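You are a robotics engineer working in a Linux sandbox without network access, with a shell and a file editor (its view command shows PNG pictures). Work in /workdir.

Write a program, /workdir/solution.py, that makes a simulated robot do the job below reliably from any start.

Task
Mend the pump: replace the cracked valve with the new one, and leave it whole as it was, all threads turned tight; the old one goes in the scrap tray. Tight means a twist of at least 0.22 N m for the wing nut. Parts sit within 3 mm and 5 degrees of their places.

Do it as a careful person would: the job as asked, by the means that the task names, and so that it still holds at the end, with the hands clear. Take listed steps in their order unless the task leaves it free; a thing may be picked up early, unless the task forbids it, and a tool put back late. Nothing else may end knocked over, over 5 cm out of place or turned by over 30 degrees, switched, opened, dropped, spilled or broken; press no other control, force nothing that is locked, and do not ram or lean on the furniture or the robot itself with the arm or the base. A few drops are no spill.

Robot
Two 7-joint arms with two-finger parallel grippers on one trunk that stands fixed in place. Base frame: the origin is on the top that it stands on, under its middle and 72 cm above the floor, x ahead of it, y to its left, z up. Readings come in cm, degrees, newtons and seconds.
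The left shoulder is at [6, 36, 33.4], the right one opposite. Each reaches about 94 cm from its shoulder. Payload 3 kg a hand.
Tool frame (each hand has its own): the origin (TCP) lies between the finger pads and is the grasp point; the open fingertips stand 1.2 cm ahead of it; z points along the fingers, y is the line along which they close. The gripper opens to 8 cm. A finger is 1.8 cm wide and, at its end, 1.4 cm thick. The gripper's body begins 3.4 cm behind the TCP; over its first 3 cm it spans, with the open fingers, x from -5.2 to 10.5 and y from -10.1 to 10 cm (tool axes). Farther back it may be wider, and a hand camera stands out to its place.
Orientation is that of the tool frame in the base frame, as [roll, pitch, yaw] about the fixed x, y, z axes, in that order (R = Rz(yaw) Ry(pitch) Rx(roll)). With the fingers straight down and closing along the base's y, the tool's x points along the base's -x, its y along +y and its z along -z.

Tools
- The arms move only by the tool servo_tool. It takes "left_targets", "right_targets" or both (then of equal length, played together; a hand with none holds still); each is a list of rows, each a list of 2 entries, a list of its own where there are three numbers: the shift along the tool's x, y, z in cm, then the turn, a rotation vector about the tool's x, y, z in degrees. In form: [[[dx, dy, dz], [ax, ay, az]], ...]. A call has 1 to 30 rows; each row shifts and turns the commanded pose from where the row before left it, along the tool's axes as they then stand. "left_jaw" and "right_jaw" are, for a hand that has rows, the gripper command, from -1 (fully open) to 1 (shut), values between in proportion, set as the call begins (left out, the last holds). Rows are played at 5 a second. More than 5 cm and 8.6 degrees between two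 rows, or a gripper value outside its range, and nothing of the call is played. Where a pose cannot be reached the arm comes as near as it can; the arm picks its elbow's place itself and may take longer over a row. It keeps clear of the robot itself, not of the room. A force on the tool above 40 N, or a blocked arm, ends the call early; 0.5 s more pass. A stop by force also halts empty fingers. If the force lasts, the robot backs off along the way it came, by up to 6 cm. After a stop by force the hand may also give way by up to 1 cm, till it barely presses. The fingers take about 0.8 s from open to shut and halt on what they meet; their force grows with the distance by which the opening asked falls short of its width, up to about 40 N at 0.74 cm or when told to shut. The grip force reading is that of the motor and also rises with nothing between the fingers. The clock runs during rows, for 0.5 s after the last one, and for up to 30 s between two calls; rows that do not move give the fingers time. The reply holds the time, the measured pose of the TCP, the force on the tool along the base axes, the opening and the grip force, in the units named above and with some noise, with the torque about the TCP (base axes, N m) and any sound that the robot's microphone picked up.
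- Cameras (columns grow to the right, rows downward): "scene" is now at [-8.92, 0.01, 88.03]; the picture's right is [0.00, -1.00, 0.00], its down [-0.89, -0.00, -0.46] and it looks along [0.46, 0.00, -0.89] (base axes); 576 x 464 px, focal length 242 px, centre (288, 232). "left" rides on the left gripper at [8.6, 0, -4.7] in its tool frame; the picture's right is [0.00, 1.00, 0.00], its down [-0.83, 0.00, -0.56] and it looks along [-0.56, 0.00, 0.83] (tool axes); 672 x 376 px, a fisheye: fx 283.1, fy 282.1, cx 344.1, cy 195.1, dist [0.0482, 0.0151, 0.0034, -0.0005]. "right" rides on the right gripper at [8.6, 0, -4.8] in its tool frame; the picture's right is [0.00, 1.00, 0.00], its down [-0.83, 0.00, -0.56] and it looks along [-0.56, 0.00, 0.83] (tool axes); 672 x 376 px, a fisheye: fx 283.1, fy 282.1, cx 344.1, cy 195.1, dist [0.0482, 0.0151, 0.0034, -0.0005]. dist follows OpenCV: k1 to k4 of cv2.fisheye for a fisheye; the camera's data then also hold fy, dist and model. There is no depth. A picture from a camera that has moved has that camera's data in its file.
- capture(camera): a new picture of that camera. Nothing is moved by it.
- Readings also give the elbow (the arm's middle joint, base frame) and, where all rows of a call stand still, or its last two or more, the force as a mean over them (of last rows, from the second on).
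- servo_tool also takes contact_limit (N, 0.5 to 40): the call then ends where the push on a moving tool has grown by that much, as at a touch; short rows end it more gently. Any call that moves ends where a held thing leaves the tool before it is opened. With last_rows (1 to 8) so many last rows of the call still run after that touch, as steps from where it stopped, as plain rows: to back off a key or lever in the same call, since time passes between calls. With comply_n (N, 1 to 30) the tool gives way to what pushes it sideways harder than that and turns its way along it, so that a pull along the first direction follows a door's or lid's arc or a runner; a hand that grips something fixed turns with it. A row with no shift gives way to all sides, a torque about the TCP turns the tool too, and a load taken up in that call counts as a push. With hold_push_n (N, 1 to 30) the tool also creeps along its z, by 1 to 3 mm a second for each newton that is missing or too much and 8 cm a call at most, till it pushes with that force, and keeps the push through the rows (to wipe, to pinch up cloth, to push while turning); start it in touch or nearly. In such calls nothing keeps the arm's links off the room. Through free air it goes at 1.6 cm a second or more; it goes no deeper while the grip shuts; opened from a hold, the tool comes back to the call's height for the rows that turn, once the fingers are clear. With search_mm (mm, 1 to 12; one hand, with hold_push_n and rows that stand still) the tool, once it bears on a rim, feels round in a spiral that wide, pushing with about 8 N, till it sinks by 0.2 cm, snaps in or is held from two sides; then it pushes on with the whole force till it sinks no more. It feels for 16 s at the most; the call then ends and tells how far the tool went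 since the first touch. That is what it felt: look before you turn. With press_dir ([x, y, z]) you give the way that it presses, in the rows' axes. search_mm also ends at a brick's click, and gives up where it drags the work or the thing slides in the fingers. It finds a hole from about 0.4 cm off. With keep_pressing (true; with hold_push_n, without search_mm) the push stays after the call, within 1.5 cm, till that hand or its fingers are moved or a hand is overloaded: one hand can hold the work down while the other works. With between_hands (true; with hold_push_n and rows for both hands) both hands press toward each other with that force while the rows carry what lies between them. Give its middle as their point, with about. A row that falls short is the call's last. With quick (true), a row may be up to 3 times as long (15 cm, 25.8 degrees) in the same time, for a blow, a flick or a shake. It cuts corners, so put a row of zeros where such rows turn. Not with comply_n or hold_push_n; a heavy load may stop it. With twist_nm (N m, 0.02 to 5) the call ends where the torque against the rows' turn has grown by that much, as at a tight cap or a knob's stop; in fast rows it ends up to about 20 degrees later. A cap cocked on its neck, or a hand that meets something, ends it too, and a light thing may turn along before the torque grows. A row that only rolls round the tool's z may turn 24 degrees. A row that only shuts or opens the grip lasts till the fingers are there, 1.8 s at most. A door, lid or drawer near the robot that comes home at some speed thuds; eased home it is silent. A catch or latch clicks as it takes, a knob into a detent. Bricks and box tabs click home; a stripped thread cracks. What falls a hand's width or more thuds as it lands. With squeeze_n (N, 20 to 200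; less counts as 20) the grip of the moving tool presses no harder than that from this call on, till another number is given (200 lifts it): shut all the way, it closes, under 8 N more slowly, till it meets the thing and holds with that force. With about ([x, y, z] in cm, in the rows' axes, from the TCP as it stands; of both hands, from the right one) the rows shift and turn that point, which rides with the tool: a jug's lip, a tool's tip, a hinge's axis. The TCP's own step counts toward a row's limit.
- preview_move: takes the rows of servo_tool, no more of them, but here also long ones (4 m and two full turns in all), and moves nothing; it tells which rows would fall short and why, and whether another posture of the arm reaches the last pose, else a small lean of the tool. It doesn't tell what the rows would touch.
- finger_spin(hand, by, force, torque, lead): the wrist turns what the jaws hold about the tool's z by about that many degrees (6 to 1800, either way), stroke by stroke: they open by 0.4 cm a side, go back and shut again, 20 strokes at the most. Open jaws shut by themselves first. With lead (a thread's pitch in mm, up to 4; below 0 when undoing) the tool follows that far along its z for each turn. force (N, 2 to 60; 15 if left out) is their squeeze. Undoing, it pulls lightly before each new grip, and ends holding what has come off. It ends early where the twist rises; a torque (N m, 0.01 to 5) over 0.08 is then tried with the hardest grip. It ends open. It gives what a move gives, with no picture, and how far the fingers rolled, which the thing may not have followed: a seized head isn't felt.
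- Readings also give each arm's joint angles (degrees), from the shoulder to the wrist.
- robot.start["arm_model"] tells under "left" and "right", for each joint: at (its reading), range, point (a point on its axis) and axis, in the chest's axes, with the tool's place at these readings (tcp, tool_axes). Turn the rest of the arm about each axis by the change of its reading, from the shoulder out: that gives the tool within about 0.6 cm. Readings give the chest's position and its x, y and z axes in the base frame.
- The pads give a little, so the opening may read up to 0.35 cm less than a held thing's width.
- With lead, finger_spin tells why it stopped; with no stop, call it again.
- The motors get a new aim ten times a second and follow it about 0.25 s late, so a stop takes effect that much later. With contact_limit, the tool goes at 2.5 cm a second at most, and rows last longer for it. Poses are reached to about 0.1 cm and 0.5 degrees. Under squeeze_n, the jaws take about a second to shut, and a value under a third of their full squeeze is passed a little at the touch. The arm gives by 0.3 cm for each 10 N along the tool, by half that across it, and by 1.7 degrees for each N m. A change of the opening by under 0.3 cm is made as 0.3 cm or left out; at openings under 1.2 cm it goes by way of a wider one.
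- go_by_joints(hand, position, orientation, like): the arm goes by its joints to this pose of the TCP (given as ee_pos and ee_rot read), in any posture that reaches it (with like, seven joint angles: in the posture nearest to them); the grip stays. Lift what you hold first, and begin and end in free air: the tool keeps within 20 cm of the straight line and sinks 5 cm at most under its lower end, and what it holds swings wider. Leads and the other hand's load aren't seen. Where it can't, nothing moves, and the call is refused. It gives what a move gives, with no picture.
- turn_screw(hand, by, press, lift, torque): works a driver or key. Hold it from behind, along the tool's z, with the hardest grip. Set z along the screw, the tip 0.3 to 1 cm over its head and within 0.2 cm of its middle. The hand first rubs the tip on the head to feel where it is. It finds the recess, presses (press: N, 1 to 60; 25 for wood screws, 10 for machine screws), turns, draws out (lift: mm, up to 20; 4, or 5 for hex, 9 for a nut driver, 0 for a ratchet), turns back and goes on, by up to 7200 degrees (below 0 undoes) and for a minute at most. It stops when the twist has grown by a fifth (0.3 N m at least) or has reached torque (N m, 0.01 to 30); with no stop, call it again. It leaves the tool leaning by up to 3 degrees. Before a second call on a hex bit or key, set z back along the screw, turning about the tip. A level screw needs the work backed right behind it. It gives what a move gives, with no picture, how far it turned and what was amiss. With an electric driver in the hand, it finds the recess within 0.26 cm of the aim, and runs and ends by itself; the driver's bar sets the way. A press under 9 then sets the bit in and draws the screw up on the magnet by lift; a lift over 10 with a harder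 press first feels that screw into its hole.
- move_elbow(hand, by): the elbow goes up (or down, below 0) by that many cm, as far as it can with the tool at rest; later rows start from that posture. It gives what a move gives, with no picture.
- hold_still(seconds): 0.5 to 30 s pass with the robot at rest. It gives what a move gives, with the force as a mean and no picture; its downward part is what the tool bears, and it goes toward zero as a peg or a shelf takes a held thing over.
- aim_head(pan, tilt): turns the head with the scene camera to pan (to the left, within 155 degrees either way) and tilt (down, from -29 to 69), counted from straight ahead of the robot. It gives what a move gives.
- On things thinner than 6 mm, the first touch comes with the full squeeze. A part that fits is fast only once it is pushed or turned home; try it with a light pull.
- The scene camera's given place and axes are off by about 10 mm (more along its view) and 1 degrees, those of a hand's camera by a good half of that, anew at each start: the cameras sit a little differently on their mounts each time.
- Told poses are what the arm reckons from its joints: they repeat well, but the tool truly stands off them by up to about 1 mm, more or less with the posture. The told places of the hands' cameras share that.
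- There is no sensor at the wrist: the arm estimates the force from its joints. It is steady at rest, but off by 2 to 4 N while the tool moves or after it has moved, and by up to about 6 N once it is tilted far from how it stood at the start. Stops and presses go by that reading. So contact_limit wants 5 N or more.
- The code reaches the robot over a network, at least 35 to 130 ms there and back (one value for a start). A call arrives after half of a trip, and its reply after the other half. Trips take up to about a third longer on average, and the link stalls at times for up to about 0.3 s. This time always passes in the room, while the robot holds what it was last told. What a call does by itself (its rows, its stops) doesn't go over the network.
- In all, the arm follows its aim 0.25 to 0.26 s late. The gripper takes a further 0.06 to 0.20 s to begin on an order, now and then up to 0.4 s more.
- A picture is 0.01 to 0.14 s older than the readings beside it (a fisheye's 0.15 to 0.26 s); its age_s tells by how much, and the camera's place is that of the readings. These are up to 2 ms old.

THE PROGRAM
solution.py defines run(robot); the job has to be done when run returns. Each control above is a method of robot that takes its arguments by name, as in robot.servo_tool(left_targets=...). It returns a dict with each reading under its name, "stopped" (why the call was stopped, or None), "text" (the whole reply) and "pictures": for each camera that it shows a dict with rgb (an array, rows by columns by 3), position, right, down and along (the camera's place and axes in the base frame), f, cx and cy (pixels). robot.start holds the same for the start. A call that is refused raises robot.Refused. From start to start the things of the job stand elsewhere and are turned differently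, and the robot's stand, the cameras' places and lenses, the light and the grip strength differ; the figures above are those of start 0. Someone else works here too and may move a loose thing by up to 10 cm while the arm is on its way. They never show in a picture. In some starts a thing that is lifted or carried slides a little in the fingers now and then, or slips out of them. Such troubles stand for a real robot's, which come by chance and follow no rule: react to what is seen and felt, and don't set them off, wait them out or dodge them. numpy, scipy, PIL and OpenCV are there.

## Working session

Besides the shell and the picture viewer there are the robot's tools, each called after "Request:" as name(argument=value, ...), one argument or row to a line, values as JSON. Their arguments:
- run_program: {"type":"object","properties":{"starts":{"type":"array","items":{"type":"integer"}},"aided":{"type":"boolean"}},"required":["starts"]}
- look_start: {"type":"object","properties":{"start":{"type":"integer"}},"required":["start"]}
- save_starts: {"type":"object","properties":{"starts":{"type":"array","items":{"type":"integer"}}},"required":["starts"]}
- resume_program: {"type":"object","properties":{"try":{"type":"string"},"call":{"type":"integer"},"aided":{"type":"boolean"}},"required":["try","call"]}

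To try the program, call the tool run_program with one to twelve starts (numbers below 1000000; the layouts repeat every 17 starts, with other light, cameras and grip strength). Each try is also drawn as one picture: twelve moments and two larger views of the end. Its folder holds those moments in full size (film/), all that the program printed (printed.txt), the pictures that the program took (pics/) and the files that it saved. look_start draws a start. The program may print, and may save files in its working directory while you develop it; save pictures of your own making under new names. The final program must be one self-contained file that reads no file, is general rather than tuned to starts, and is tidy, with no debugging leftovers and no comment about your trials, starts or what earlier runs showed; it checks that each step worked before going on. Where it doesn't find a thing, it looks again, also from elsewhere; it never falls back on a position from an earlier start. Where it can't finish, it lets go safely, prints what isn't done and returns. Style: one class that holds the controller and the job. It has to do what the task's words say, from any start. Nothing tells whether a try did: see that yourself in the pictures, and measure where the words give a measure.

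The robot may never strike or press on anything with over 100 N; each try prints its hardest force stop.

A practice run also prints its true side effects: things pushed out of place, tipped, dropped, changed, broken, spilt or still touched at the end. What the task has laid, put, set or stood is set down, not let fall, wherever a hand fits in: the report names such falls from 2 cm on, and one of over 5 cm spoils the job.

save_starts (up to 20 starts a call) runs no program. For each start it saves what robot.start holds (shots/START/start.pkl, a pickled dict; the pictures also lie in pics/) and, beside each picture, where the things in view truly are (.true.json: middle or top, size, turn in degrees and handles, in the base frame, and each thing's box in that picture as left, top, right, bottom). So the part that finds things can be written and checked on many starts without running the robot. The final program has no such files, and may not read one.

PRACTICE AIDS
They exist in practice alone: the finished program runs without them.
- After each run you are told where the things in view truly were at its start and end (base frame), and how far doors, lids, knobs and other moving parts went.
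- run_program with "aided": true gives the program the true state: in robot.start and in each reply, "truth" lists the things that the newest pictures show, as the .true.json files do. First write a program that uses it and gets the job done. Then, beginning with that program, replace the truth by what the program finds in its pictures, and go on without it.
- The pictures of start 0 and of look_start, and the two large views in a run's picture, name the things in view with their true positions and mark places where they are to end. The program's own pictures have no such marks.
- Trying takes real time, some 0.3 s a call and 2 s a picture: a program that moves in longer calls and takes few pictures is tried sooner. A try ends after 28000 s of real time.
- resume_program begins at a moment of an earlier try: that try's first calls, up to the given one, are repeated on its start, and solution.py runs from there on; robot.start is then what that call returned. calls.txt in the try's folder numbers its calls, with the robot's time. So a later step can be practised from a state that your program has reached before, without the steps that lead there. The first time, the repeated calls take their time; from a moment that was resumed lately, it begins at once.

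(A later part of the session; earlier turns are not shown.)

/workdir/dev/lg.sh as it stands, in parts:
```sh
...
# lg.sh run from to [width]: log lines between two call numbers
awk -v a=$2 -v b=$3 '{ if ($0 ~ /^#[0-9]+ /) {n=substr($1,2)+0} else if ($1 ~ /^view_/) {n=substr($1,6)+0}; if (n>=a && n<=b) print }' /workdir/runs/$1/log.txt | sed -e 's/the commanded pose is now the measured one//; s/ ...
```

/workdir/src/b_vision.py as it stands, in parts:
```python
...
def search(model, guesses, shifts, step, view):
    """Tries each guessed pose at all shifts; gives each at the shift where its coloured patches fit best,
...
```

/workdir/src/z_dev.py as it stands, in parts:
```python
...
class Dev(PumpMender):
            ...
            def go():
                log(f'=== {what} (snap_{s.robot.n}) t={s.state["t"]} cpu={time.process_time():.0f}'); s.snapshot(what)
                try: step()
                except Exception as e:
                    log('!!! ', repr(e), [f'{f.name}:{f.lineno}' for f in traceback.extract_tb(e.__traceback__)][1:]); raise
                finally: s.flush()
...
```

```bash
cd /workdir && awk '/=== take out the barrel/{f=1} f' runs/019_start102/log.txt | sed -e 's/ r\[[^]]*\]//; s/, /,/g; s/  */ /g' | grep -v "view_\|go_by" | cut -c1-190 | head -120
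```

```text
=== take out the barrel (snap_124) t=181.8 cpu=13
#126 185.8 approach<approach<reach 12 {'right_jaw': -1.0} p[17.09,10.12,35.34] F[0.5,-0.8,0.1] Tz-0.03 w7.98 g0.0 q[ 92 -14 -14 130 -4 64 -51] 
 reach [17.03 10. 18.3 ] yaw 131 lean [ 0. -0.] room 0.9 of 4 cpu 0.3
 pump [16.98 9.97 -0. 0. -0.01 89.12] 
#130 188.2 move<settle<take 1 p[17.03,10.01,35.31] F[0.6,-0.3,1.0] Tz-0.06 w7.98 g0.0 q[ 92 -14 -14 131 -4 63 -52] 
#131 190.4 move<take<pull_out 8 p[17.03,10.01,21.32] F[-0.4,0.1,0.0] Tz0.17 w7.98 g0.0 q[ 90 -2 -14 141 -1 41 -54] 
#132 192.2 move<take<pull_out 4 {'contact_limit': 12} p[16.97,9.95,18.32] F[0.3,0.1,-0.5] Tz0.22 w7.98 g0.0 q[ 90 1 -13 142 1 37 -55] 
#133 194.0 take<pull_out<bring 1 {'right_jaw': 1} p[16.98,9.94,18.34] F[0.4,0.3,-0.4] Tz0.23 w6.16 g30.3 q[ 90 1 -13 142 1 37 -55] 
#134 196.0 pull_out<bring<go 7 {'contact_limit': 25} p[16.96,9.87,20.95] F[0.6,-0.6,-7.6] Tz0.07 w6.16 g30.3 q[ 89 -2 -13 142 -1 41 -54] 
#135 197.5 move<pull_out<bring 8 p[16.97,9.98,28.93] F[-0.8,-0.5,1.4] Tz0.13 w1.89 g0.1 q[ 94 -10 -17 137 -4 53 -52] STOP stopped in row 5 (right hand): the held thing left the tool; the com
!!! RuntimeError('the barrel slipped out of the fingers') ['bring:1285','pull_out:1139','move:645','travel:648','play:639','call:623']
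#136 198.9 back_off<<module><_run_code 4 p[17.01,9.92,35.32] F[-0.2,0.2,-0.7] Tz0.02 w0.0 g22.4 q[ 93 -14 -15 131 -4 63 -51] 
=== take out the barrel (snap_137) t=200.2 cpu=13
 pump [16.97 9.97 -0. 0. -0.01 89.13] 
 locate barrel span (0.15,0.15,0) -> [17.05 9.87 5.41 -0.06 0.03 89.63] score 0.59 share 0.75 cpu 0.1
 seat barrel [-0.1 -0.09 0.01 -0.01 0.06 0.49]
#141 203.5 approach<approach<reach 3 {'right_jaw': -1.0} p[17.1,9.85,35.24] F[0.8,-0.3,-0.4] Tz0.06 w7.98 g0.0 q[ 75 -14 1 131 1 63 -56] 
 reach [17.05 9.88 18.31] yaw 132 lean [-0.03 0.05] room 0.9 of 4 cpu 0.2
 pump [17. 9.93 -0. 0. -0.01 89.15] 
#145 206.8 move<take<pull_out 7 p[17.06,9.85,21.37] F[-0.4,0.5,-0.1] Tz0.25 w7.98 g0.0 q[ 74 -3 3 141 0 42 -55] 
#146 208.6 move<take<pull_out 4 {'contact_limit': 12} p[17.11,9.84,18.28] F[0.1,-0.1,-0.1] Tz0.17 w7.98 g0.0 q[ 73 1 3 142 0 37 -56] 
#147 210.1 take<pull_out<bring 1 {'right_jaw': 1} p[17.12,9.85,18.29] F[0.2,0.2,-0.1] Tz0.15 w6.16 g30.3 q[ 73 1 3 142 0 37 -56] 
#148 212.1 pull_out<bring<go 7 {'contact_limit': 25} p[17.09,9.79,20.94] F[-0.2,-1.4,-7.3] Tz0.02 w6.16 g29.6 q[ 73 -2 4 141 0 41 -56] 
#149 214.3 move<pull_out<bring 8 p[17.13,9.88,35.28] F[0.4,-1.2,-6.5] Tz-0.04 w6.16 g29.6 q[ 72 -14 4 131 1 63 -56] 
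#151 218.8 approach<approach<reach 15 p[48.62,-21.08,16.91] F[0.5,-1.1,-6.1] Tz0.1 w6.16 g30.1 q[ 46 0 -27 146 0 34 -103] 
 reach [ 48.56 -21.11 12.88] yaw 122 lean [-0.27 -0.15] room 4.0 of 306 cpu 0.8
 load expected at [ 48.58 -21.09 4.02 0.07 0.13 80.14]
 locate ? span (0.4,0,1.6) -> [-0.04 0.05 -0.02 -0.49 -2.66 1.45] score 0.34 share 0.56 cpu 1.6
 load moved in hand by [-0.03 0.02 0.02 -0.32 -0.75 0.13]
#157 225.6 move<set_down<put_aside 2 p[48.58,-21.07,13.9] F[-0.3,0.1,-6.8] Tz0.14 w6.16 g29.8 q[ 46 5 -26 147 3 29 -105] 
#158 227.2 set_down<put_aside<bring 5 {'contact_limit': 6} p[48.63,-21.14,12.96] F[0.6,-1.2,-4.6] Tz0.18 w6.16 g29.7 q[ 45 6 -25 147 5 28 -106] 
#159 228.2 set_jaws<let_go<set_down 1 {'right_jaw': -0.99} p[48.63,-21.13,12.83] F[1.0,-0.7,0.4] Tz0.18 w7.94 g0.0 q[ 46 7 -25 147 5 27 -106] 
#160 229.6 move<let_go<set_down 4 p[48.58,-21.15,18.9] F[-0.2,-0.1,-0.1] Tz-0.09 w7.94 g0.0 q[ 45 -3 -26 146 -4 36 -100] 
 locate ? span (2,2,0) -> [ 48.05 -21.1 10.03 0.04 0.01 79.94] score 0.40 share 0.73 cpu 0.8
 sight barrel [ 48.6 -21.18 0. ] yaw 80 tilt 0 
=== scrap the old valve (snap_162) t=230.7 cpu=17
#164 235.6 approach<approach<reach 15 {'right_jaw': 0.05} p[16.99,9.89,24.46] F[-0.2,-1.1,-1.0] Tz0.21 w3.85 g0.0 q[ 67 -6 9 140 1 46 -56] 
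 reach [17. 9.93 7.35] yaw 131 lean [ 0. -0.] room 0.9 of 60 cpu 0.3
 pump [16.97 9.95 -0. 0. -0. 89.14] 
#168 239.2 move<take<pull_out 8 p[16.94,10.04,10.29] F[0.2,-0.6,-0.2] Tz0.19 w3.85 g0.1 q[ 71 13 5 143 -2 25 -53] 
#169 241.0 move<take<pull_out 3 {'contact_limit': 12} p[16.99,9.97,7.37] F[0.6,-0.8,-1.7] Tz0.06 w3.85 g0.0 q[ 71 17 5 142 -4 21 -52] 
#170 242.0 take<pull_out<bring 1 {'right_jaw': 1} p[16.99,9.98,7.38] F[0.6,-0.7,-1.8] Tz0.05 w2.48 g29.9 q[ 71 17 5 142 -4 21 -52] 
#171 243.2 pull_out<bring<go 3 {'contact_limit': 25} p[16.94,9.97,8.51] F[0.2,-0.6,-2.3] Tz0.04 w2.48 g30.3 q[ 71 15 5 142 -3 22 -52] 
#172 245.3 move<pull_out<bring 8 p[17.04,9.95,24.39] F[-1.0,-0.2,-1.1] Tz0.06 w2.48 g30.1 q[ 69 -6 8 140 1 46 -55] 
#174 251.2 approach<approach<reach 23 p[23.14,-22.19,11.69] F[-1.2,-0.2,-0.7] Tz0.25 w2.48 g30.0 q[ 47 -14 -19 171 12 50 19] 
 reach [ 23.13 -22.26 3.71] yaw 0 lean [-0. 30.] room 1.8 of 720 cpu 0.6
 locate ? span (2,2,0) -> [ 21.81 -22.96 1.02 -0. -0. 87.33] score 0.30 share 0.76 cpu 0.2
 sight tray NONE 
 locate ? span (13,13,0) -> [ 21.81 -22.96 1.02 -0. -0. 87.33] score 0.30 share 0.76 cpu 0.3
 sight tray NONE 
#179 256.5 approach<approach<outlooks 13 p[14.98,-18.99,34.08] F[-0.4,-1.0,-1.3] Tz0.14 w2.48 g30.0 q[ 41 -78 16 169 16 89 69] 
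 reach [ 14.92 -18.89 34. ] yaw 335 lean [0. 0.] room 2.7 of 9 cpu 0.2
 locate ? span (33,45,0) -> [ 21.95 -22.8 1.01 -0. -0. 87.01] score 0.48 share 0.76 cpu 0.9
 sight tray [ 21.55 -23.03 0. ] yaw 87 tilt 0 
#184 263.0 approach<approach<reach 15 p[22.48,-22.91,11.72] F[-0.6,-1.0,0.2] Tz0.12 w2.48 g30.5 q[ 34 -14 -1 170 10 53 9] 
 reach [ 22.46 -22.82 3.71] yaw 15 lean [-0. 30.] room 1.6 of 720 cpu 0.6
 locate ? span (2,2,0) -> [ 21.24 -22.96 1.02 0. 0. 87.72] score 0.24 share 0.60 cpu 0.2
 sight tray NONE 
 locate ? span (13,13,0) -> [ 21.24 -22.96 1.02 0. 0. 87.72] score 0.24 share 0.60 cpu 0.4
 sight tray NONE 
 reach NONE of 9 best room -9.0
#189 270.0 approach<approach<outlooks 21 p[27.18,-28.69,33.92] F[0.2,-1.1,-0.8] Tz0.15 w2.48 g30.3 q[ 43 -70 -19 166 -18 83 -97] 
 reach [ 27.22 -28.67 34. ] yaw 135 lean [-0. 0.] room 4.0 of 9 cpu 0.3
 locate ? span (33,45,0) -> [ 21.61 -22.65 1.01 0. -0. 86.61] score 0.49 share 0.63 cpu 0.7
 sight tray NONE 
 locate ? span (33,45,0) -> [ 22.63 -21.89 1.02 0. 0. 87.65] score 0.69 share 0.92 cpu 0.7
 sight tray [ 22.23 -22.12 0. ] yaw 88 tilt 0 
#195 278.8 approach<approach<reach 23 p[23.04,-22.13,11.81] F[-0.9,-1.6,-0.3] Tz-0.07 w2.48 g30.3 q[ 31 -14 -1 170 18 51 15] 
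 reach [ 23.17 -22.16 3.71] yaw 0 lean [-0. 30.] room 1.8 of 720 cpu 0.5
 locate ? span (2,2,0) -> [ 21.28 -22.95 1.02 0. 0. 87.76] score 0.28 share 0.56 cpu 0.2
 sight tray NONE 
 locate ? span (13,13,0) -> [ 22.19 -24.21 1.02 0. -0. -1.28] score 0.21 share 0.61 cpu 0.3
 sight tray NONE 
#200 284.4 approach<approach<outlooks 15 p[14.92,-18.86,33.87] F[-1.7,-0.4,-1.2] Tz0.06 w2.48 g30.1 q[ 42 -78 16 169 15 88 70] 
 reach [ 14.96 -18.8 34. ] yaw 335 lean [-0. 0.] room 2.8 of 9 cpu 0.2
 locate ? span (33,45,0) -> [ 22.06 -22.78 1.01 0. 0. 89.72] score 0.47 share 0.69 cpu 0.8
 sight tray [ 21.67 -23.03 0. ] yaw 90 tilt 0 
#205 290.7 approach<approach<reach 15 p[22.6,-22.77,11.76] F[0.2,-1.0,-0.4] Tz-0.08 w2.45 g29.7 q[ 34 -14 -1 170 11 52 9] 
 reach [ 22.58 -22.83 3.71] yaw 15 lean [-0. 30.] room 1.7 of 720 cpu 0.5
 locate ? span (2,2,0) -> [ 21.79 -22.97 1.02 0. -0. 87.3 ] score 0.28 share 0.78 cpu 0.2
 sight tray NONE 
 locate ? span (13,13,0) -> [ 21.79 -22.97 1.02 0. -0. 87.3 ] score 0.28 share 0.78 cpu 0.3
 sight tray NONE 
 reach NONE of 9 best room -9.0
#210 297.7 approach<approach<outlooks 21 p[27.44,-28.75,33.96] F[-0.5,-1.3,-1.0] Tz0.08 w2.45 g30.1 q[ 43 -69 -19 166 -18 83 -97] 
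 reach [ 27.3 -28.71 34. ] yaw 135 lean [ 0. -0.] room 4.0 of 9 cpu 0.3
 locate ? span (33,45,0) -> [ 21.59 -22.44 1.02 0. 0. 86.54] score 0.54 share 0.58 cpu 0.8
 sight tray NONE 
 locate ? span (33,45,0) -> [ 22.66 -21.9 1.02 0. 0. 87.35] score 0.70 share 0.89 cpu 0.7
 sight tray [ 22.26 -22.13 0. ] yaw 87 tilt 0 
#216 306.7 approach<approach<reach 23 p[23.1,-22.21,11.76] F[0.3,-1.1,-0.9] Tz0.05 w2.45 g30.4 q[ 31 -14 -1 171 18 51 14] 
 reach [ 23.19 -22.16 3.71] yaw 0 lean [-0. 30.] room 1.8 of 720 cpu 0.5
 locate ? span (2,2,0) -> [ 22.29 -22.59 1.02 -0. 0. -2.53] score 0.24 share 0.60 cpu 0.2
 sight tray NONE 
 locate ? span (13,13,0) -> [ 21.81 -21.78 1.02 -0. -0. 177.44] score 0.23 share 0.59 cpu 0.3
 sight tray NONE 
#221 312.3 approach<approach<outlooks 15 p[15.0,-18.81,34.03] F[-0.4,-1.0,0.2] Tz0.04 w2.45 g30.0 q[ 42 -77 16 169 15 88 69] 
 reach [ 15. -18.77 34. ] yaw 335 lean [-0. 0.] room 2.8 of 9 cpu 0.2
 locate ? span (33,45,0) -> [ 21.84 -22.81 1.01 0. 0. 87.12] score 0.47 share 0.87 cpu 0.8
 sight tray [ 21.44 -23.04 0. ] yaw 87 tilt 0 
!!! RuntimeError('the tray is never where it was seen') ['bring:1289','scrap:1120']
#225 315.2 back_off<<module><_run_code 1 p[15.01,-18.8,34.05] F[-0.4,-0.9,0.3] Tz-0.01 w2.45 g30.3 q[ 42 -77 16 169 15 88 69] 
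=== scrap the old valve (snap_226) t=316.5 cpu=31
#228 320.6 approach<approach<reach 15 p[22.44,-22.87,11.66] F[0.1,-0.4,-0.1] Tz0.09 w2.45 g30.3 q[ 62 -16 -33 171 0 52 17] 
 reach [ 22.35 -22.84 3.71] yaw 15 lean [-0. 30.] room 1.6 of 720 cpu 0.5
 locate ? span (2,2,0) -> [ 21.79 -22.97 1.02 -0. -0. 87.53] score 0.29 share 0.73 cpu 0.2
 sight tray NONE 
 locate ? span (13,13,0) -> [ 21.79 -22.97 1.02 -0. -0. 87.53] score 0.29 share 0.73 cpu 0.3
 sight tray NONE 
 reach NONE of 9 best room -9.0
#235 330.3 approach<approach<outlooks 21 p[27.07,-28.75,33.98] F[-0.1,-2.3,-1.2] Tz0.14 w2.45 g30.0 q[ 38 -69 -16 167 -15 82 -100] 
 reach [ 27.1 -28.69 34. ] yaw 135 lean [-0. 0.] room 4.0 of 9 cpu 0.3
 locate ? span (33,45,0) -> [ 21.58 -22.75 1.01 -0. -0. 87.62] score 0.48 share 0.63 cpu 0.8
 sight tray NONE 
 locate ? span (33,45,0) -> [ 22.66 -21.89 1.02 0. 0. 87.72] score 0.68 share 0.92 cpu 0.7
 sight tray [ 22.26 -22.13 0. ] yaw 88 tilt 0 
#241 339.3 approach<approach<reach 23 p[23.17,-22.11,11.72] F[-0.7,-1.5,0.4] Tz0.05 w2.45 g29.8 q[ 26 -13 5 170 20 52 13] 
 reach [ 23.19 -22.16 3.71] yaw 0 lean [-0. 30.] room 1.8 of 720 cpu 0.6
 locate ? span (2,2,0) -> [ 21.38 -22.54 1.02 -0. -0. 87.92] score 0.26 share 0.70 cpu 0.2
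 sight tray NONE 
```

```bash
cd /workdir && grep -n "slipped" runs/019_start1*/log.txt | cut -c1-150; grep -B12 -A40 "old valve slipped" runs/019_start102/log.txt | sed -e 's/, /,/g; s/  */ /g; s/ scrap\[[^ ]*//; s/ tray\[[^ ]*//' | cut -c1-210 | head -48; grep -c "span (13" runs/019_start1*/log.txt | tr '\n' ' '
```

```text
runs/019_start102/log.txt:162:!!!  RuntimeError('the barrel slipped out of the fingers') ['bring:1285', 'pull_out:1139', 'move:645', 'travel:648', 'pl
runs/019_start102/log.txt:405:!!!  RuntimeError('the old valve slipped out of the fingers') ['bring:1289', 'scrap:1116', 'find:930', '<genexpr>:930', 
runs/019_start110/log.txt:90:!!!  RuntimeError('the near nut slipped out of the fingers') ['bring:1289', 'put_aside:1105', 'reach:784', 'approach:1428
runs/019_start110/log.txt:112:!!!  RuntimeError('the near nut slipped out of the fingers') ['bring:1289', 'put_aside:1105', 'reach:784', 'approach:142
runs/019_start110/log.txt:155:!!!  RuntimeError('the far nut slipped out of the fingers') ['bring:1289', 'put_aside:1105', 'reach:784', 'approach:1428
runs/019_start115/log.txt:92:!!!  RuntimeError('the near nut slipped out of the fingers') ['bring:1289', 'put_aside:1105', 'reach:784', 'approach:1428
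 view_317 right new[11.8,-11.1,1.1]/-87/0 barrel[45.6,-20.7,7.3]/-99/0 plunger[38.2,-42.1,8.1]/-100/0 nut[30.0,-8.4,1.2]/82/0 nut[36.1,-2.0,1.2]/82/0 cra[27.2,-28.5,32.0]/-79/8
 locate ? span (33,45,0) -> [ 21.59 -22.74 1.01 -0. -0. 87.56] score 0.53 share 0.67 cpu 0.8
 sight tray [ 21.19 -22.97 0. ] yaw 88 tilt 0 
#319 441.7 approach<approach<reach 21 p[22.1,-22.79,11.77] r[179.8,-30.1,-164.6] F[0.4,-1.3,-0.4] Tz-0.01 w2.45 g29.9 q[ 28 -14 6 171 13 53 7] 
 reach [ 22.1 -22.76 3.71] yaw 15 lean [-0. 30.] room 1.6 of 720 cpu 0.5
 view_322 right new[11.8,-11.1,1.1]/-87/0 barrel[45.6,-20.7,7.3]/-99/0 plunger[38.2,-42.1,8.1]/-100/0 nut[30.0,-8.4,1.2]/82/0 nut[36.1,-2.0,1.2]/82/0 cra[21.3,-23.0,9.9]/159/22
 locate ? span (2,2,0) -> [ 22.12 -24.22 1.02 0. -0. -1.98] score 0.19 share 0.58 cpu 0.2
 sight tray NONE 
 locate ? span (13,13,0) -> [ 22.12 -24.22 1.02 0. -0. -1.98] score 0.19 share 0.58 cpu 0.4
 sight tray NONE 
 reach NONE of 9 best room -9.0
#324 446.8 approach<approach<outlooks 21 p[35.4,-20.45,24.61] r[-179.9,-12.7,-95.1] F[-2.1,0.6,0.0] Tz-0.13 w0.0 g21.3 q[ 31 -27 2 158 -11 57 -46] STOP stopped in row 13 (right hand): the held thing left the to
!!! RuntimeError('the old valve slipped out of the fingers') ['bring:1289','scrap:1116','find:930','<genexpr>:930','outlooks:918','approach:1428','approach:774','travel:648','play:639','call:623']
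#325 447.6 back_off<<module><_run_code 1 p[35.38,-20.46,24.6] r[-179.9,-12.7,-95.1] F[-1.7,0.7,-0.1] Tz-0.13 w0.0 g21.1 q[ 31 -27 2 158 -11 57 -46] 
=== scrap the old valve (snap_325) t=447.6 cpu=54
 view_327 right new[11.8,-11.1,1.1]/-87/0 barrel[45.6,-20.7,7.3]/-99/0 plunger[38.2,-42.1,8.1]/-100/0 nut[30.0,-8.4,1.2]/82/0 nut[36.1,-2.0,1.2]/82/0 cra[35.4,-20.4,1.1]/-135/0
 locate ? span (2,2,0) -> [ 35.31 -20.63 1.83 8.8 163.3 69.01] score 0.43 share 0.62 cpu 0.3
 sight old valve [ 35.24 -21.04 2.2 ] yaw 174 tilt 134 upset
 reach NONE of 8 best room -1.4
!!! RuntimeError('the arm has no clear way there') ['bring:1287','pick:1064','reach:786']
#328 450.0 back_off<<module><_run_code 1 p[35.38,-20.46,24.6] r[-179.9,-12.7,-95.1] F[-1.7,0.7,-0.1] Tz-0.13 w0.0 g20.5 q[ 31 -27 2 158 -11 57 -46] 
=== scrap the old valve (snap_328) t=450.0 cpu=55
 reach NONE of 8 best room -1.4
!!! RuntimeError('the arm has no clear way there') ['bring:1287','pick:1064','reach:786']
#329 450.8 back_off<give_up<<module> 1 p[35.38,-20.46,24.6] r[-179.9,-12.7,-95.1] F[-1.7,0.8,0.0] Tz-0.13 w0.0 g20.7 q[ 31 -27 2 158 -11 57 -46] 
#330 452.2 move<rise<withdraw 4 p[35.36,-20.5,32.62] r[-179.9,-12.7,-95.2] F[0.7,-1.0,0.1] Tz-0.15 w0.0 g21.1 q[ 31 -34 2 151 -10 71 -48] 
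END 452.2 cpu 54.688939419 MB 237
runs/019_start102/log.txt:14 runs/019_start103/log.txt:1 runs/019_start104/log.txt:1 runs/019_start105/log.txt:2 runs/019_start106/log.txt:0 runs/019_start107/log.txt:0 runs/019_start110/log.txt:0 runs/019_start113/log.txt:0 runs/019_start114/log.txt:0 runs/019_start115/log.txt:1 runs/019_start116/log.txt:0 runs/019_start117/log.txt:1 
```

```bash
cd /workdir && cat dev/show.py; python dev/show.py 019_start102 177 187 182 198
```

```text
"""show.py run n[:x0,y0,x1,y1] ...: saved views with the fits drawn"""
exec(open('/workdir/dev/lib.py').read())
ims=[]
for a in sys.argv[2:]:
    run,a=(a.split('/') if '/' in a else (sys.argv[1],a))
    n,*box=a.split(':'); v,d=V(f'/workdir/runs/{run}/view_{n}.pkl'); v=v._replace(hidden=v.hidden&False)
    items=[(MODELS[m],o[0]) for m,f,o in d['fits'] if m in MODELS]
    if box and box[0]=='f':
        c=project(v.lens,apply(inv(v.camera),apply(items[-1][1],(0,0,1))))[0]; box=[int(c[0])-60,int(c[1])-50,int(c[0])+60,int(c[1])+50]
    elif box: box=[int(x) for x in box[0].split(',')]
    s=max(1,int(500/(box[2]-box[0]))) if box else 1
    im=draw(v,items,s)
    if box: im=im[max(box[1],0)*s:box[3]*s,max(box[0],0)*s:box[2]*s]
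    cv2.putText(im,n,(5,20),0,.6,(0,0,255),2); ims.append(im)
montage(ims,3 if ims[0].shape[1]<600 else 2)
```

View /tmp/a.png

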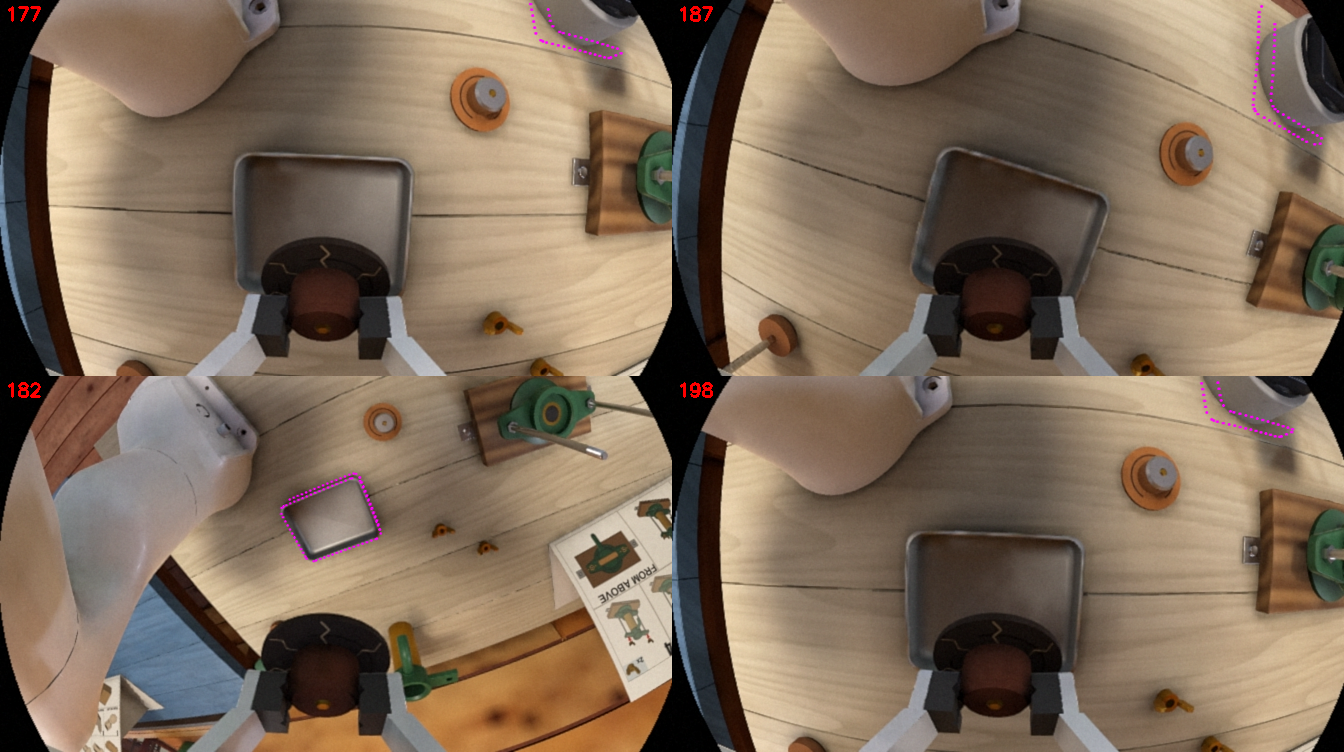

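```bash
cd /workdir && for r in 104 105 110 114 117; do echo "== $r"; awk '/=== put in the new valve/{f=1} f' runs/019_start$r/log.txt | grep -E "^===|search_mm|^!!!|insert<bring.*contact_limit|seat (new|barrel|plun)" | sed -e 's/, /,/g; s/  */ /g; s/ r\[[^]]*\]//; s/ q\[[^]]*\]//; s/the commanded pose is now the measured one//; s/(right hand)//; s/insert<bring<go//; s/(snap_[0-9]*)//; s/ w[0-9.]* g[0-9.]*//; s/ Tz[-0-9.]*//' | grep -v "=== \(run\|tight\|clear\)" | cut -c1-200; done
```

```text
== 104
=== put in the new valve  t=268.2 cpu=23
#209 303.7  6 {'contact_limit': 7} p[12.04,15.11,7.43] F[1.1,0.6,0.8] 
 seat new valve [ 0.1 0.04 -0. 0.04 -0.03 0.37]
=== put in the barrel  t=310.0 cpu=27
#243 346.5  12 {'contact_limit': 7} p[12.01,14.93,18.34] F[1.4,-0.4,-3.2] 
 seat barrel [-0.11 -0.03 -0. -0.01 0.07 -0.29]
=== put in the far nut  t=352.5 cpu=30
#269 375.2  6 {'contact_limit': 7} p[12.08,21.38,21.18] F[0.7,-2.3,4.1] 
=== put in the near nut  t=439.1 cpu=34
#312 461.8  6 {'contact_limit': 7} p[12.01,8.58,21.2] F[0.2,-0.8,1.9] STOP stopped in row 6 : the force on the tool changed by as much as was asked; the commanded pose now lies on the row's line,as fa
=== put in the plunger  t=624.3 cpu=40
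#456 666.5  22 {'contact_limit': 7} p[11.99,14.92,24.87] F[0.7,0.5,0.0] 
 seat plunger [-0.05 -0.01 -0.01 -0.06 -0. -0.83]
== 105
=== put in the new valve  t=283.6 cpu=28
#220 327.2  6 {'contact_limit': 7} p[12.06,14.99,7.37] F[-0.8,-1.7,5.0] 
 seat new valve [ 0.04 0.05 -0.01 0.04 -0.05 -0.07]
=== put in the barrel  t=333.9 cpu=32
#249 367.3  12 {'contact_limit': 7} p[12.11,14.99,18.31] F[-0.9,-0.3,-4.3] 
 seat barrel [-0.07 -0.13 0.01 0.03 0.03 0.03]
=== put in the far nut  t=374.9 cpu=38
#275 399.1  6 {'contact_limit': 7} p[12.13,21.34,21.13] F[-0.3,0.0,1.0] STOP stopped in row 6 : the force on the tool changed by as much as was asked; the commanded pose now lies on the row's line,as 
=== put in the near nut  t=463.2 cpu=41
#323 491.7  6 {'contact_limit': 7} p[12.04,8.62,21.14] F[-1.7,0.8,2.1] STOP stopped in row 6 : the force on the tool changed by as much as was asked; the commanded pose now lies on the row's line,as f
=== put in the plunger  t=653.8 cpu=51
#465 696.4  22 {'contact_limit': 7} p[12.19,14.94,24.78] F[-0.2,-0.4,-0.3] 
 seat plunger [-0.02 -0.06 0.01 -0.08 -0.02 -1. ]
== 110
=== put in the new valve  t=248.2 cpu=22
#228 300.8  6 {'contact_limit': 7} p[12.08,15.15,7.38] F[2.0,0.2,3.5] 
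 seat new valve [ 0.11 0.01 0. 0.02 -0.01 -0.11]
=== put in the barrel  t=307.1 cpu=28
#263 342.1  12 {'contact_limit': 7} p[12.07,15.1,18.36] F[1.7,2.2,-4.7] 
 seat barrel [-0.05 -0.05 0. -0.06 -0.07 -0.58]
=== put in the far nut  t=347.7 cpu=30
#291 370.3  6 {'contact_limit': 7} p[12.31,21.41,22.56] F[0.4,1.4,1.0] STOP stopped in row 5 : the force on the tool changed by as much as was asked; the commanded pose now lies on the row's line,as f
#292 373.8  1 {'hold_push_n': 8,'search_mm': 3,'press_dir': [0.0069812602979615525,0.0017452858334771916,0.9999741076557992]} p[12.05,21.42,21.7] F[0.8,0.7,2.2] STOP stopped in row 1 : it sank and bea
=== put in the near nut  t=436.4 cpu=34
#334 457.1  6 {'contact_limit': 7} p[11.98,8.74,21.2] F[2.0,0.4,0.6] STOP stopped in row 6 : the force on the tool changed by as much as was asked; the commanded pose now lies on the row's line,as far
=== put in the plunger  t=576.3 cpu=39
#446 617.6  22 {'contact_limit': 7} p[12.07,15.0,25.0] F[0.4,0.4,2.6] 
 seat plunger [-0.04 -0.03 0.01 -0.03 0.05 -0.12]
== 114
=== put in the new valve  t=252.2 cpu=17
#196 284.0  6 {'contact_limit': 7} p[16.95,20.01,7.42] F[-1.7,0.3,4.4] 
 seat new valve [ 0.04 -0. -0.01 0.04 -0.02 0.21]
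=== put in the barrel  t=290.6 cpu=21
#222 317.8  12 {'contact_limit': 7} p[17.01,19.9,18.33] F[-0.8,0.6,-4.5] 
 seat barrel [-0.03 -0.11 -0.01 0.06 0.05 -0.14]
=== put in the far nut  t=323.6 cpu=23
#248 346.0  6 {'contact_limit': 7} p[17.0,26.34,21.13] F[-0.8,1.6,3.7] 
=== put in the near nut  t=407.6 cpu=26
#294 432.6  6 {'contact_limit': 7} p[16.91,13.5,21.16] F[-0.5,0.6,2.6] STOP stopped in row 6 : the force on the tool changed by as much as was asked; the commanded pose now lies on the row's line,as f
=== put in the plunger  t=597.5 cpu=33
#442 638.1  22 {'contact_limit': 7} p[16.97,19.86,24.82] F[-0.6,0.8,-0.1] 
 seat plunger [-0.04 -0.04 0.02 -0.12 0.07 -0.54]
== 117
=== put in the new valve  t=263.6 cpu=21
#206 299.0  6 {'contact_limit': 7} p[17.05,19.97,7.35] F[-0.8,-0.1,2.1] 
 seat new valve [ 0.01 0.06 -0.01 0.05 -0.05 0.01]
=== put in the barrel  t=305.4 cpu=26
#236 335.9  12 {'contact_limit': 7} p[17.08,20.01,18.29] F[-3.4,1.6,-5.5] 
 seat barrel [-0.09 -0. -0.01 -0.02 -0.04 0.33]
=== put in the far nut  t=341.9 cpu=28
#262 364.9  6 {'contact_limit': 7} p[17.12,26.37,21.13] F[-0.4,0.3,1.4] 
=== put in the near nut  t=427.1 cpu=32
#307 453.2  6 {'contact_limit': 7} p[17.0,13.54,21.16] F[-3.2,1.0,1.2] STOP stopped in row 6 : the force on the tool changed by as much as was asked; the commanded pose now lies on the row's line,as f
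!!! RuntimeError('the near nut is not down on the yoke') ['run_down:1232']
=== put in the plunger  t=606.4 cpu=39
#446 650.5  22 {'contact_limit': 7} p[16.97,19.72,24.89] F[-1.7,0.1,-1.7] 
 seat plunger [-0.08 0.02 -0. -0.03 0.01 -0.27]
```

```bash
cd /workdir && for r in 104 105 110 114 117; do echo "== $r"; awk '/=== run the far nut/{f=1} /=== put in the plunger/{f=0} f' runs/019_start$r/log.txt | python3 -c "
import sys,re
out=[]
for l in sys.stdin:
    if l.startswith('==='): print(' '.join(out)); out=[l[4:22]+':']
    elif l.startswith('!!!'): out.append('ERR')
    elif 'seat' in l and 'nut' in l and 'NONE' not in l:
        v=[float(x) for x in re.search(r'\[(.*)\]',l).group(1).split()]; out.append(f'<z{v[2]:.2f} a{v[5]:.0f}>')
    elif re.match(r'#\d+ [\d.]+ tighten<go.* 3 ',l): out.append(re.search(r'Tz([-\d.]+)',l).group(1))
    elif 'reach [' in l: out.append('y'+re.search(r'yaw (\d+)',l).group(1))
    elif 'crank<' in l and 'STOP' in l: out.append('STOP'+re.search(r'row (\d+)',l).group(1)+re.search(r'F\[[^]]*\]',l).group(0).replace(' ',''))
    elif 'crank<' in l: out.append('c')
print(' '.join(out))
"; done
```

```text
== 104

run the far nut do: y99 <z-0.01 a69> c c c c c <z-0.72 a49>
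put in the near nu: y81 y79 <z0.00 a-9>
run the near nut d: y95 <z0.01 a-10> c c c STOP30F[0.4,0.7,0.5] <z-0.73 a-95>
tighten the near n: y174 <z-0.72 a-96> 0.01 0.12 0.08 0.02 0.05 0.05 -0.02 0.16 0.15 0.22 0.15 0.24 0.3 0.07 0.06 0.03 <z-0.71 a-165> y104 <z-0.72 a-164> 0.27 0.18 0.13 -0.13 -0.11 0.19 0.27 0.34 0.31 0.43 <z-0.74 a170>
tighten the far nu: y139 <z-0.75 a50> 0.24 0.25 0.03 -0.1 -0.04 0.5 0.78 <z-0.75 a43>
tighten the near n: y79 <z-0.72 a172> 0.22 0.19 0.03 0.04 0.07 0.42 0.48 0.54 0.7 <z-0.73 a148>
== 105

run the far nut do: y94 <z-0.01 a64> c c c c c <z-0.73 a42>
put in the near nu: y83 y84 y84 <z0.02 a-5>
run the near nut d: y94 <z0.01 a-5> c c c STOP30F[0.9,-0.5,-0.1] <z-0.74 a-87>
tighten the near n: y183 <z-0.72 a-87> 0.1 0.12 0.08 0.2 0.2 0.2 0.17 0.17 0.11 0.22 0.18 0.2 0.15 0.17 0.02 0.25 <z-0.72 a-151> y118 <z-0.72 a-151> 0.25 0.18 0.14 0.17 0.03 0.13 0.3 0.26 0.37 0.44 <z-0.74 a-177>
tighten the far nu: y132 <z-0.71 a43> 0.11 0.18 0.13 0.0 0.02 0.58 <z-0.73 a42>
tighten the near n: y92 <z-0.72 a-176> 0.18 0.27 0.08 0.12 0.12 0.44 0.48 0.53 0.69 <z-0.73 a164>
== 110

run the far nut do: y100 <z-0.02 a70> c c c c c <z-0.72 a57>
put in the near nu: y121 y120 <z0.02 a30>
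run the near nut d: y185 <z-0.00 a30> c c c c STOP2F[1.6,-0.2,-0.5] <z-0.71 a68>
tighten the near n: y158 <z-0.73 a68> 0.12 0.26 0.12 0.29 0.19 0.26 0.43 <z-0.72 a35>
tighten the far nu: y146 <z-0.72 a57> 0.3 0.04 0.11 0.08 -0.09 0.5 0.47 0.62 <z-0.72 a45>
tighten the near n: y125 <z-0.73 a36> 0.43 0.47 0.36 0.07 0.25 0.29 0.64 <z-0.72 a29>
== 114

run the far nut do: y170 <z-0.00 a80> c c c c c <z-0.75 a66>
put in the near nu: y80 y80 <z0.01 a-10>
run the near nut d: y90 <z0.00 a-10> c c c STOP30F[-0.3,0.4,1.0] <z-0.73 a-101>
tighten the near n: y169 <z-0.72 a-101> -0.26 -0.29 -0.28 -0.38 -0.29 -0.22 -0.05 -0.04 0.0 0.01 -0.01 -0.15 -0.26 -0.01 -0.07 -0.15 <z-0.74 a-171> y98 <z-0.71 a-170> -0.08 0.11 -0.1 -0.12 -0.15 -0.03 0.25 0.27 0.31 0.31 0.37 0.7 <z-0.73 a153>
tighten the far nu: y156 <z-0.73 a66> 0.33 0.13 -0.15 -0.1 0.04 0.46 0.62 <z-0.74 a59>
tighten the near n: y62 <z-0.73 a154> 0.04 0.08 0.15 -0.15 -0.17 0.32 0.43 0.46 0.62 <z-0.75 a136>
== 117

run the far nut do: y170 <z-0.01 a75> c c c c c <z-0.74 a64>
put in the near nu: y80 y79 <z0.00 a-9>
run the near nut d: y90 <z0.01 a-9> STOP4F[-2.1,0.7,0.6] <z0.02 a-17> ERR
run the near nut d: y90 <z-0.00 a-17> c c c c STOP3F[-3.1,0.2,-1.1] <z-0.73 a30>
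tighten the near n: y120 <z-0.72 a31> 0.24 0.32 -0.03 0.24 0.35 0.36 0.14 0.04 0.03 0.34 0.16 0.35 0.51 <z-0.73 a-15>
tighten the far nu: y154 <z-0.74 a64> 0.22 0.23 0.11 0.15 0.06 0.45 0.55 0.72 <z-0.73 a50>
tighten the near n: y75 <z-0.73 a-12> 0.43 0.27 0.27 0.19 0.17 0.63 <z-0.74 a-14>
```

```bash
cd /workdir && grep -h -o -i "sound[^|]*\|thud[^|]*\|crack[^|]*\|click[^|]*" runs/019_start1*/log.txt | cut -c1-60 | sort | uniq -c | head; F() { sed -e 's/, /,/g; s/  */ /g; s/ q\[[^]]*\]//; s/the commanded pose is now the measured one//; s/(right hand)//; s/ Tz[-0-9.]*//; s/ scrap\[[^ ]*//; s/ tray\[[^ ]*//; s/ barrel\[[^ ]*//; s/ plunger\[[^ ]*//; s/ F\[[^]]*\]//'; }; sed -n 86,175p runs/019_start110/log.txt | F | grep -v "go_by\|crank\|dip\|leave_nut" | cut -c1-170 | head -70; for r in 103 104 105 117; do grep -B3 -A2 "span (13" runs/019_start$r/log.txt | F | cut -c1-150 | grep -v "^#"; done
```

```text
      5 thud 
#71 106.2 take<pull_out<bring 1 {'right_jaw': 1} p[12.04,8.74,21.16] r[-179.9,0.1,-86.9] w1.58 g40.0 
#72 107.3 pull_out<bring<go 3 {'contact_limit': 8} p[12.06,8.72,22.22] r[-179.9,0.1,-86.9] w1.58 g39.7 
#73 108.3 move<pull_out<bring 2 p[11.98,8.7,25.16] r[-179.9,0.1,-86.9] w1.58 g39.6 
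#75 110.9 approach<approach<reach 13 p[32.19,1.22,25.19] r[-179.8,-0.2,-85.4] w0.0 g31.3 STOP stopped in row 8 : the held thing left the tool;  heard: thud | stopped in r
!!! RuntimeError('the near nut slipped out of the fingers') ['bring:1289','put_aside:1105','reach:784','approach:1428','approach:774','travel:648','play:639','call:623']
#76 111.7 back_off<<module><_run_code 1 p[32.18,1.22,25.19] r[-179.8,-0.2,-85.5] w0.0 g31.0 
=== take out the near nut (snap_77) t=112.7 cpu=10
 view_79 right new[17.4,-10.6,1.1]/-123/0 nut[12.0,21.4,20.1]/-90/0 nut[28.9,3.2,1.2]/117/0
 locate ? span (2,2,0) -> [ 30.15 2.48 0.81 -5.29 -112.25 -106.52] score 0.20 share 0.52 cpu 0.5
 sight near nut [30.4 1.63 0.86] yaw -165 tilt 90 upset
#81 117.1 approach<approach<reach 7 {'right_jaw': -0.38} p[29.89,3.34,7.65] r[179.9,-14.8,-74.7] w5.52 g0.0 
 reach [29.92 3.37 1.7 ] yaw 105 lean [ 0. 15.] room 3.0 of 8 cpu 0.2
 view_84 right new[17.4,-10.6,1.1]/-123/0 nut[12.0,21.4,20.1]/-90/0 nut[28.9,3.2,1.2]/117/0
 locate ? span (2,2,0) -> [ 29.07 3.29 0.89 -0.73 0.07 117.18] score 0.53 share 0.88 cpu 0.5
 sight near nut [29.03 3.26 0. ] yaw 117 tilt 0 
#86 121.3 approach<approach<reach 6 {'right_jaw': 0.2} p[29.05,3.29,7.57] r[-179.9,-0.2,-63.1] w3.22 g0.0 
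 reach [29.03 3.26 1.5 ] yaw 117 lean [-0. 0.] room 2.1 of 128 cpu 0.3
 view_89 right new[17.4,-10.6,1.1]/-123/0 nut[12.0,21.4,20.1]/-90/0 nut[28.9,3.2,1.2]/117/0
 locate ? span (2,2,0) -> [ 29.03 3.28 0.88 -0. -0.01 117.65] score 0.53 share 0.91 cpu 0.2
 sight near nut [28.99 3.26 0. ] yaw 118 tilt 0 
#90 123.7 move<take<pick 2 p[28.97,3.28,4.46] r[-179.8,0.1,-62.2] w3.22 g0.0 
#91 125.5 move<take<pick 3 {'contact_limit': 12} p[28.98,3.24,1.48] r[179.6,0.3,-62.2] w3.22 g0.1 
#92 126.7 take<pick<bring 1 {'right_jaw': 1} p[28.97,3.23,1.48] r[179.7,0.3,-62.2] w1.49 g40.0 
#93 127.6 move<rise<pick 2 p[29.01,3.24,4.53] r[179.7,0.3,-62.2] w1.49 g39.9 
#95 129.9 approach<approach<reach 6 p[33.92,-0.02,6.82] r[179.8,0.1,-60.0] w0.0 g28.8 STOP stopped in row 6 : the held thing left the tool;  heard: thud | stopped in row 
!!! RuntimeError('the near nut slipped out of the fingers') ['bring:1289','put_aside:1105','reach:784','approach:1428','approach:774','travel:648','play:639','call:623']
#96 130.6 back_off<<module><_run_code 1 p[33.92,-0.02,7.56] r[179.8,0.1,-60.0] w0.0 g28.4 
=== take out the near nut (snap_97) t=131.6 cpu=12
 view_99 right new[17.4,-10.6,1.1]/-123/0 nut[12.0,21.4,20.1]/-90/0 nut[34.3,-0.5,1.2]/121/0
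 locate ? span (2,2,0) -> [ 34.46 -0.41 0.87 -0.07 -0.71 120.91] score 0.56 share 0.95 cpu 0.5
 sight near nut [34.42 -0.43 0. ] yaw 121 tilt 0 
=== take out the far nut (snap_99) t=132.6 cpu=13
#101 137.2 approach<approach<reach 14 {'right_jaw': 0.2} p[11.91,21.33,25.66] r[-179.8,9.8,-79.3] w3.19 g0.1 
 reach [ 9.57 22.9 21.64] yaw 100 lean [ -0. -10.] room 1.3 of 216 cpu 0.6
 view_104 right new[17.4,-10.6,1.1]/-123/0 nut[12.0,21.4,20.1]/-90/0 nut[34.3,-0.5,1.2]/121/0 cra[12.0,15.0,6.0]/-90/0
 pump [12.07 15.1 0. 0. -0. 90.38] 
 locate nut span (0.15,0.15,0) -> [12.1 21.33 19.62 0.02 0.05 92.77] score 0.32 share 0.44 cpu 0.0
 locate nut span (0.15,0.15,0) -> [12.05 21.49 18.9 0.02 -0.03 91.29] score 0.46 share 0.81 cpu 0.0
 seat far nut [-0.01 -0.03 -0.73 -0.01 -0.03 0.91]
 view_116 right new[17.4,-10.6,1.1]/-123/0 nut[12.0,21.4,20.8]/83/0 nut[34.3,-0.5,1.2]/121/0 cra[12.0,15.0,6.1]/-90/0
 pump [12.1 15.09 0. 0. -0. 90.36] 
 locate nut span (0.15,0.15,0) -> [12.02 21.48 19.62 0.06 0.01 83.6 ] score 0.52 share 0.88 cpu 0.1
 locate nut span (0.15,0.15,0) -> [11.74 21.91 18.92 -0.05 0. 80.4 ] score 0.44 share 0.60 cpu 0.1
 seat far nut [-0.01 0.04 -0. 0.04 -0.03 -6.76]
#118 173.3 approach<approach<reach 6 {'right_jaw': 0.2} p[12.02,21.56,25.13] r[-180.0,0.0,-81.4] w3.19 g0.0 
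 reach [12.02 21.48 21.12] yaw 99 lean [-0.04 -0.04] room 1.7 of 18 cpu 0.2
 view_121 right new[17.4,-10.6,1.1]/-123/0 nut[12.0,21.4,20.8]/83/0 nut[34.3,-0.5,1.2]/121/0 cra[12.0,15.0,6.1]/-90/0
 pump [12.08 15.08 0. 0. -0. 90.37] 
 locate nut span (0.15,0.15,0) -> [12. 21.49 19.63 0. -0.05 82.68] score 0.54 share 0.86 cpu 0.1
 locate nut span (0.15,0.15,0) -> [11.9 21.94 18.91 -0. 0.03 81.83] score 0.38 share 0.57 cpu 0.0
 seat far nut [ 0.01 0.04 0.01 -0.03 -0.03 -7.69]
#122 175.6 move<take<pull_out 1 p[11.97,21.49,24.12] r[-180.0,0.0,-82.0] w3.19 g0.0 
#123 177.3 move<take<pull_out 3 {'contact_limit': 12} p[12.03,21.42,21.1] r[180.0,-0.1,-82.5] w3.19 g0.1 
#124 178.3 take<pull_out<bring 1 {'right_jaw': 1} p[12.03,21.42,21.09] r[180.0,-0.1,-82.5] w1.58 g40.2 
#125 179.4 pull_out<bring<go 3 {'contact_limit': 8} p[12.1,21.46,22.17] r[180.0,0.0,-82.5] w1.58 g39.5 
#126 180.4 move<pull_out<bring 2 p[11.96,21.38,25.1] r[180.0,-0.1,-82.5] w1.58 g40.1 
#128 183.7 approach<approach<reach 14 p[37.01,7.99,17.76] r[179.8,0.0,-85.0] w0.0 g30.8 STOP stopped in row 11 : the held thing left the tool;  heard: thud | stopped in r
!!! RuntimeError('the far nut slipped out of the fingers') ['bring:1289','put_aside:1105','reach:784','approach:1428','approach:774','travel:648','play:639','call:623']
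#129 185.1 back_off<<module><_run_code 4 p[36.95,7.95,25.09] r[179.8,0.0,-85.0] w0.0 g30.3 
=== take out the far nut (snap_129) t=185.1 cpu=15
 view_131 right new[17.4,-10.6,1.1]/-123/0 nut[37.5,7.6,1.2]/117/0 nut[34.3,-0.5,1.2]/121/0
 locate ? span (2,2,0) -> [ 37.59 7.65 0.88 -0.63 0.49 116.87] score 0.52 share 0.81 cpu 0.4
 sight far nut [37.55 7.61 0. ] yaw 117 tilt 0 
=== take out the barrel (snap_131) t=186.1 cpu=15
#133 190.4 approach<approach<reach 10 {'right_jaw': -1.0} p[12.1,15.13,35.34] r[-179.9,-0.1,-47.8] w7.97 g0.0 
 reach [12.08 15.08 18.3 ] yaw 132 lean [ 0. -0.] room 0.9 of 4 cpu 0.4
 view_136 right new[17.4,-10.6,1.1]/-123/0 nut[37.5,7.6,1.2]/117/0 nut[34.3,-0.5,1.2]/121/0 cra[12.0,15.0,6.1]/-90/0
 pump [12.04 15.05 0. 0. -0. 90.37] 
#137 193.9 move<take<pull_out 8 p[12.01,15.08,21.32] r[-180.0,-0.2,-47.4] w7.97 g0.1 
#138 195.7 move<take<pull_out 4 {'contact_limit': 12} p[12.0,15.0,18.31] r[-179.8,0.2,-47.5] w7.97 g0.0 
 view_164 right new[17.4,-2.5,1.1]/149/0 nut[31.9,-8.1,1.2]/78/0 nut[33.9,0.0,1.2]/80/0 cra[6.1,-19.8,10.6]/-155/40
 locate ? span (2,2,0) -> [ 3.78 -20.66 1.02 0. 0. -179.87] score 0.37 share 0.80 cpu 0.2
 sight tray NONE 
 locate ? span (13,13,0) -> [ 4.52 -21.44 1.02 -0. -0. 0.12] score 0.38 share 0.76 cpu 0.3
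 sight tray NONE 
 reach NONE of 9 best room -9.0
 view_178 right new[19.5,-6.9,1.1]/-126/0 nut[34.0,8.1,1.2]/103/0 nut[34.0,0.1,1.2]/81/0 cra[5.8,-20.6,1.5]/-146/0
 locate ? span (2,2,0) -> [ 5.58 -20.94 1.83 131.14 6.31 2.66] score 0.11 share 0.50 cpu 0.4
 sight old valve NONE upset
 locate ? span (13,13,0) -> [ 5.58 -20.94 1.83 131.14 6.31 2.66] score 0.11 share 0.50 cpu 0.9
 sight old valve NONE upset
 reach NONE of 9 best room -9.0
 view_179 right new[20.4,-6.6,1.1]/-96/0 nut[36.0,8.0,1.2]/81/0 nut[34.1,0.1,1.2]/83/0 cra[2.2,-19.9,1.5]/-87/0
 locate ? span (2,2,0) -> [ 2.14 -20.06 1.48 106.87 -143.64 0.6 ] score 0.14 share 0.33 cpu 0.4
 sight old valve NONE upset
 locate ? span (13,13,0) -> [ 2.14 -20.06 1.48 106.87 -143.64 0.6 ] score 0.14 share 0.33 cpu 0.9
 sight old valve NONE upset
 reach NONE of 9 best room -9.0
--
 view_303 right new[12.0,15.0,6.1]/-90/0 nut[12.0,21.4,20.1]/133/0 nut[28.3,1.6,1.2]/84/0
 locate ? span (2,2,0) -> [31.75 0.94 0.88 0. 0. -0.53] score 0.01 share 0.12 cpu 0.2
 sight near nut NONE 
 locate ? span (13,13,0) -> [28.35 1.63 0.88 0.35 0.12 84.22] score 0.64 share 0.94 cpu 2.7
 sight near nut [28.29 1.64 0. ] yaw 84 tilt 0 
 view_176 right new[20.2,-2.4,1.1]/-176/0 nut[34.1,-8.0,1.2]/139/0 nut[34.0,0.1,1.2]/81/0 cra[8.9,-15.8,1.5]/-150/0
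 locate ? span (2,2,0) -> [ 8.62 -15.87 1.48 149.1 -99.14 0.83] score 0.13 share 0.31 cpu 0.4
 sight old valve NONE upset
 locate ? span (13,13,0) -> [ 8.62 -15.87 1.48 149.1 -99.14 0.83] score 0.13 share 0.31 cpu 1.0
 sight old valve NONE upset
 reach NONE of 9 best room -9.0
```

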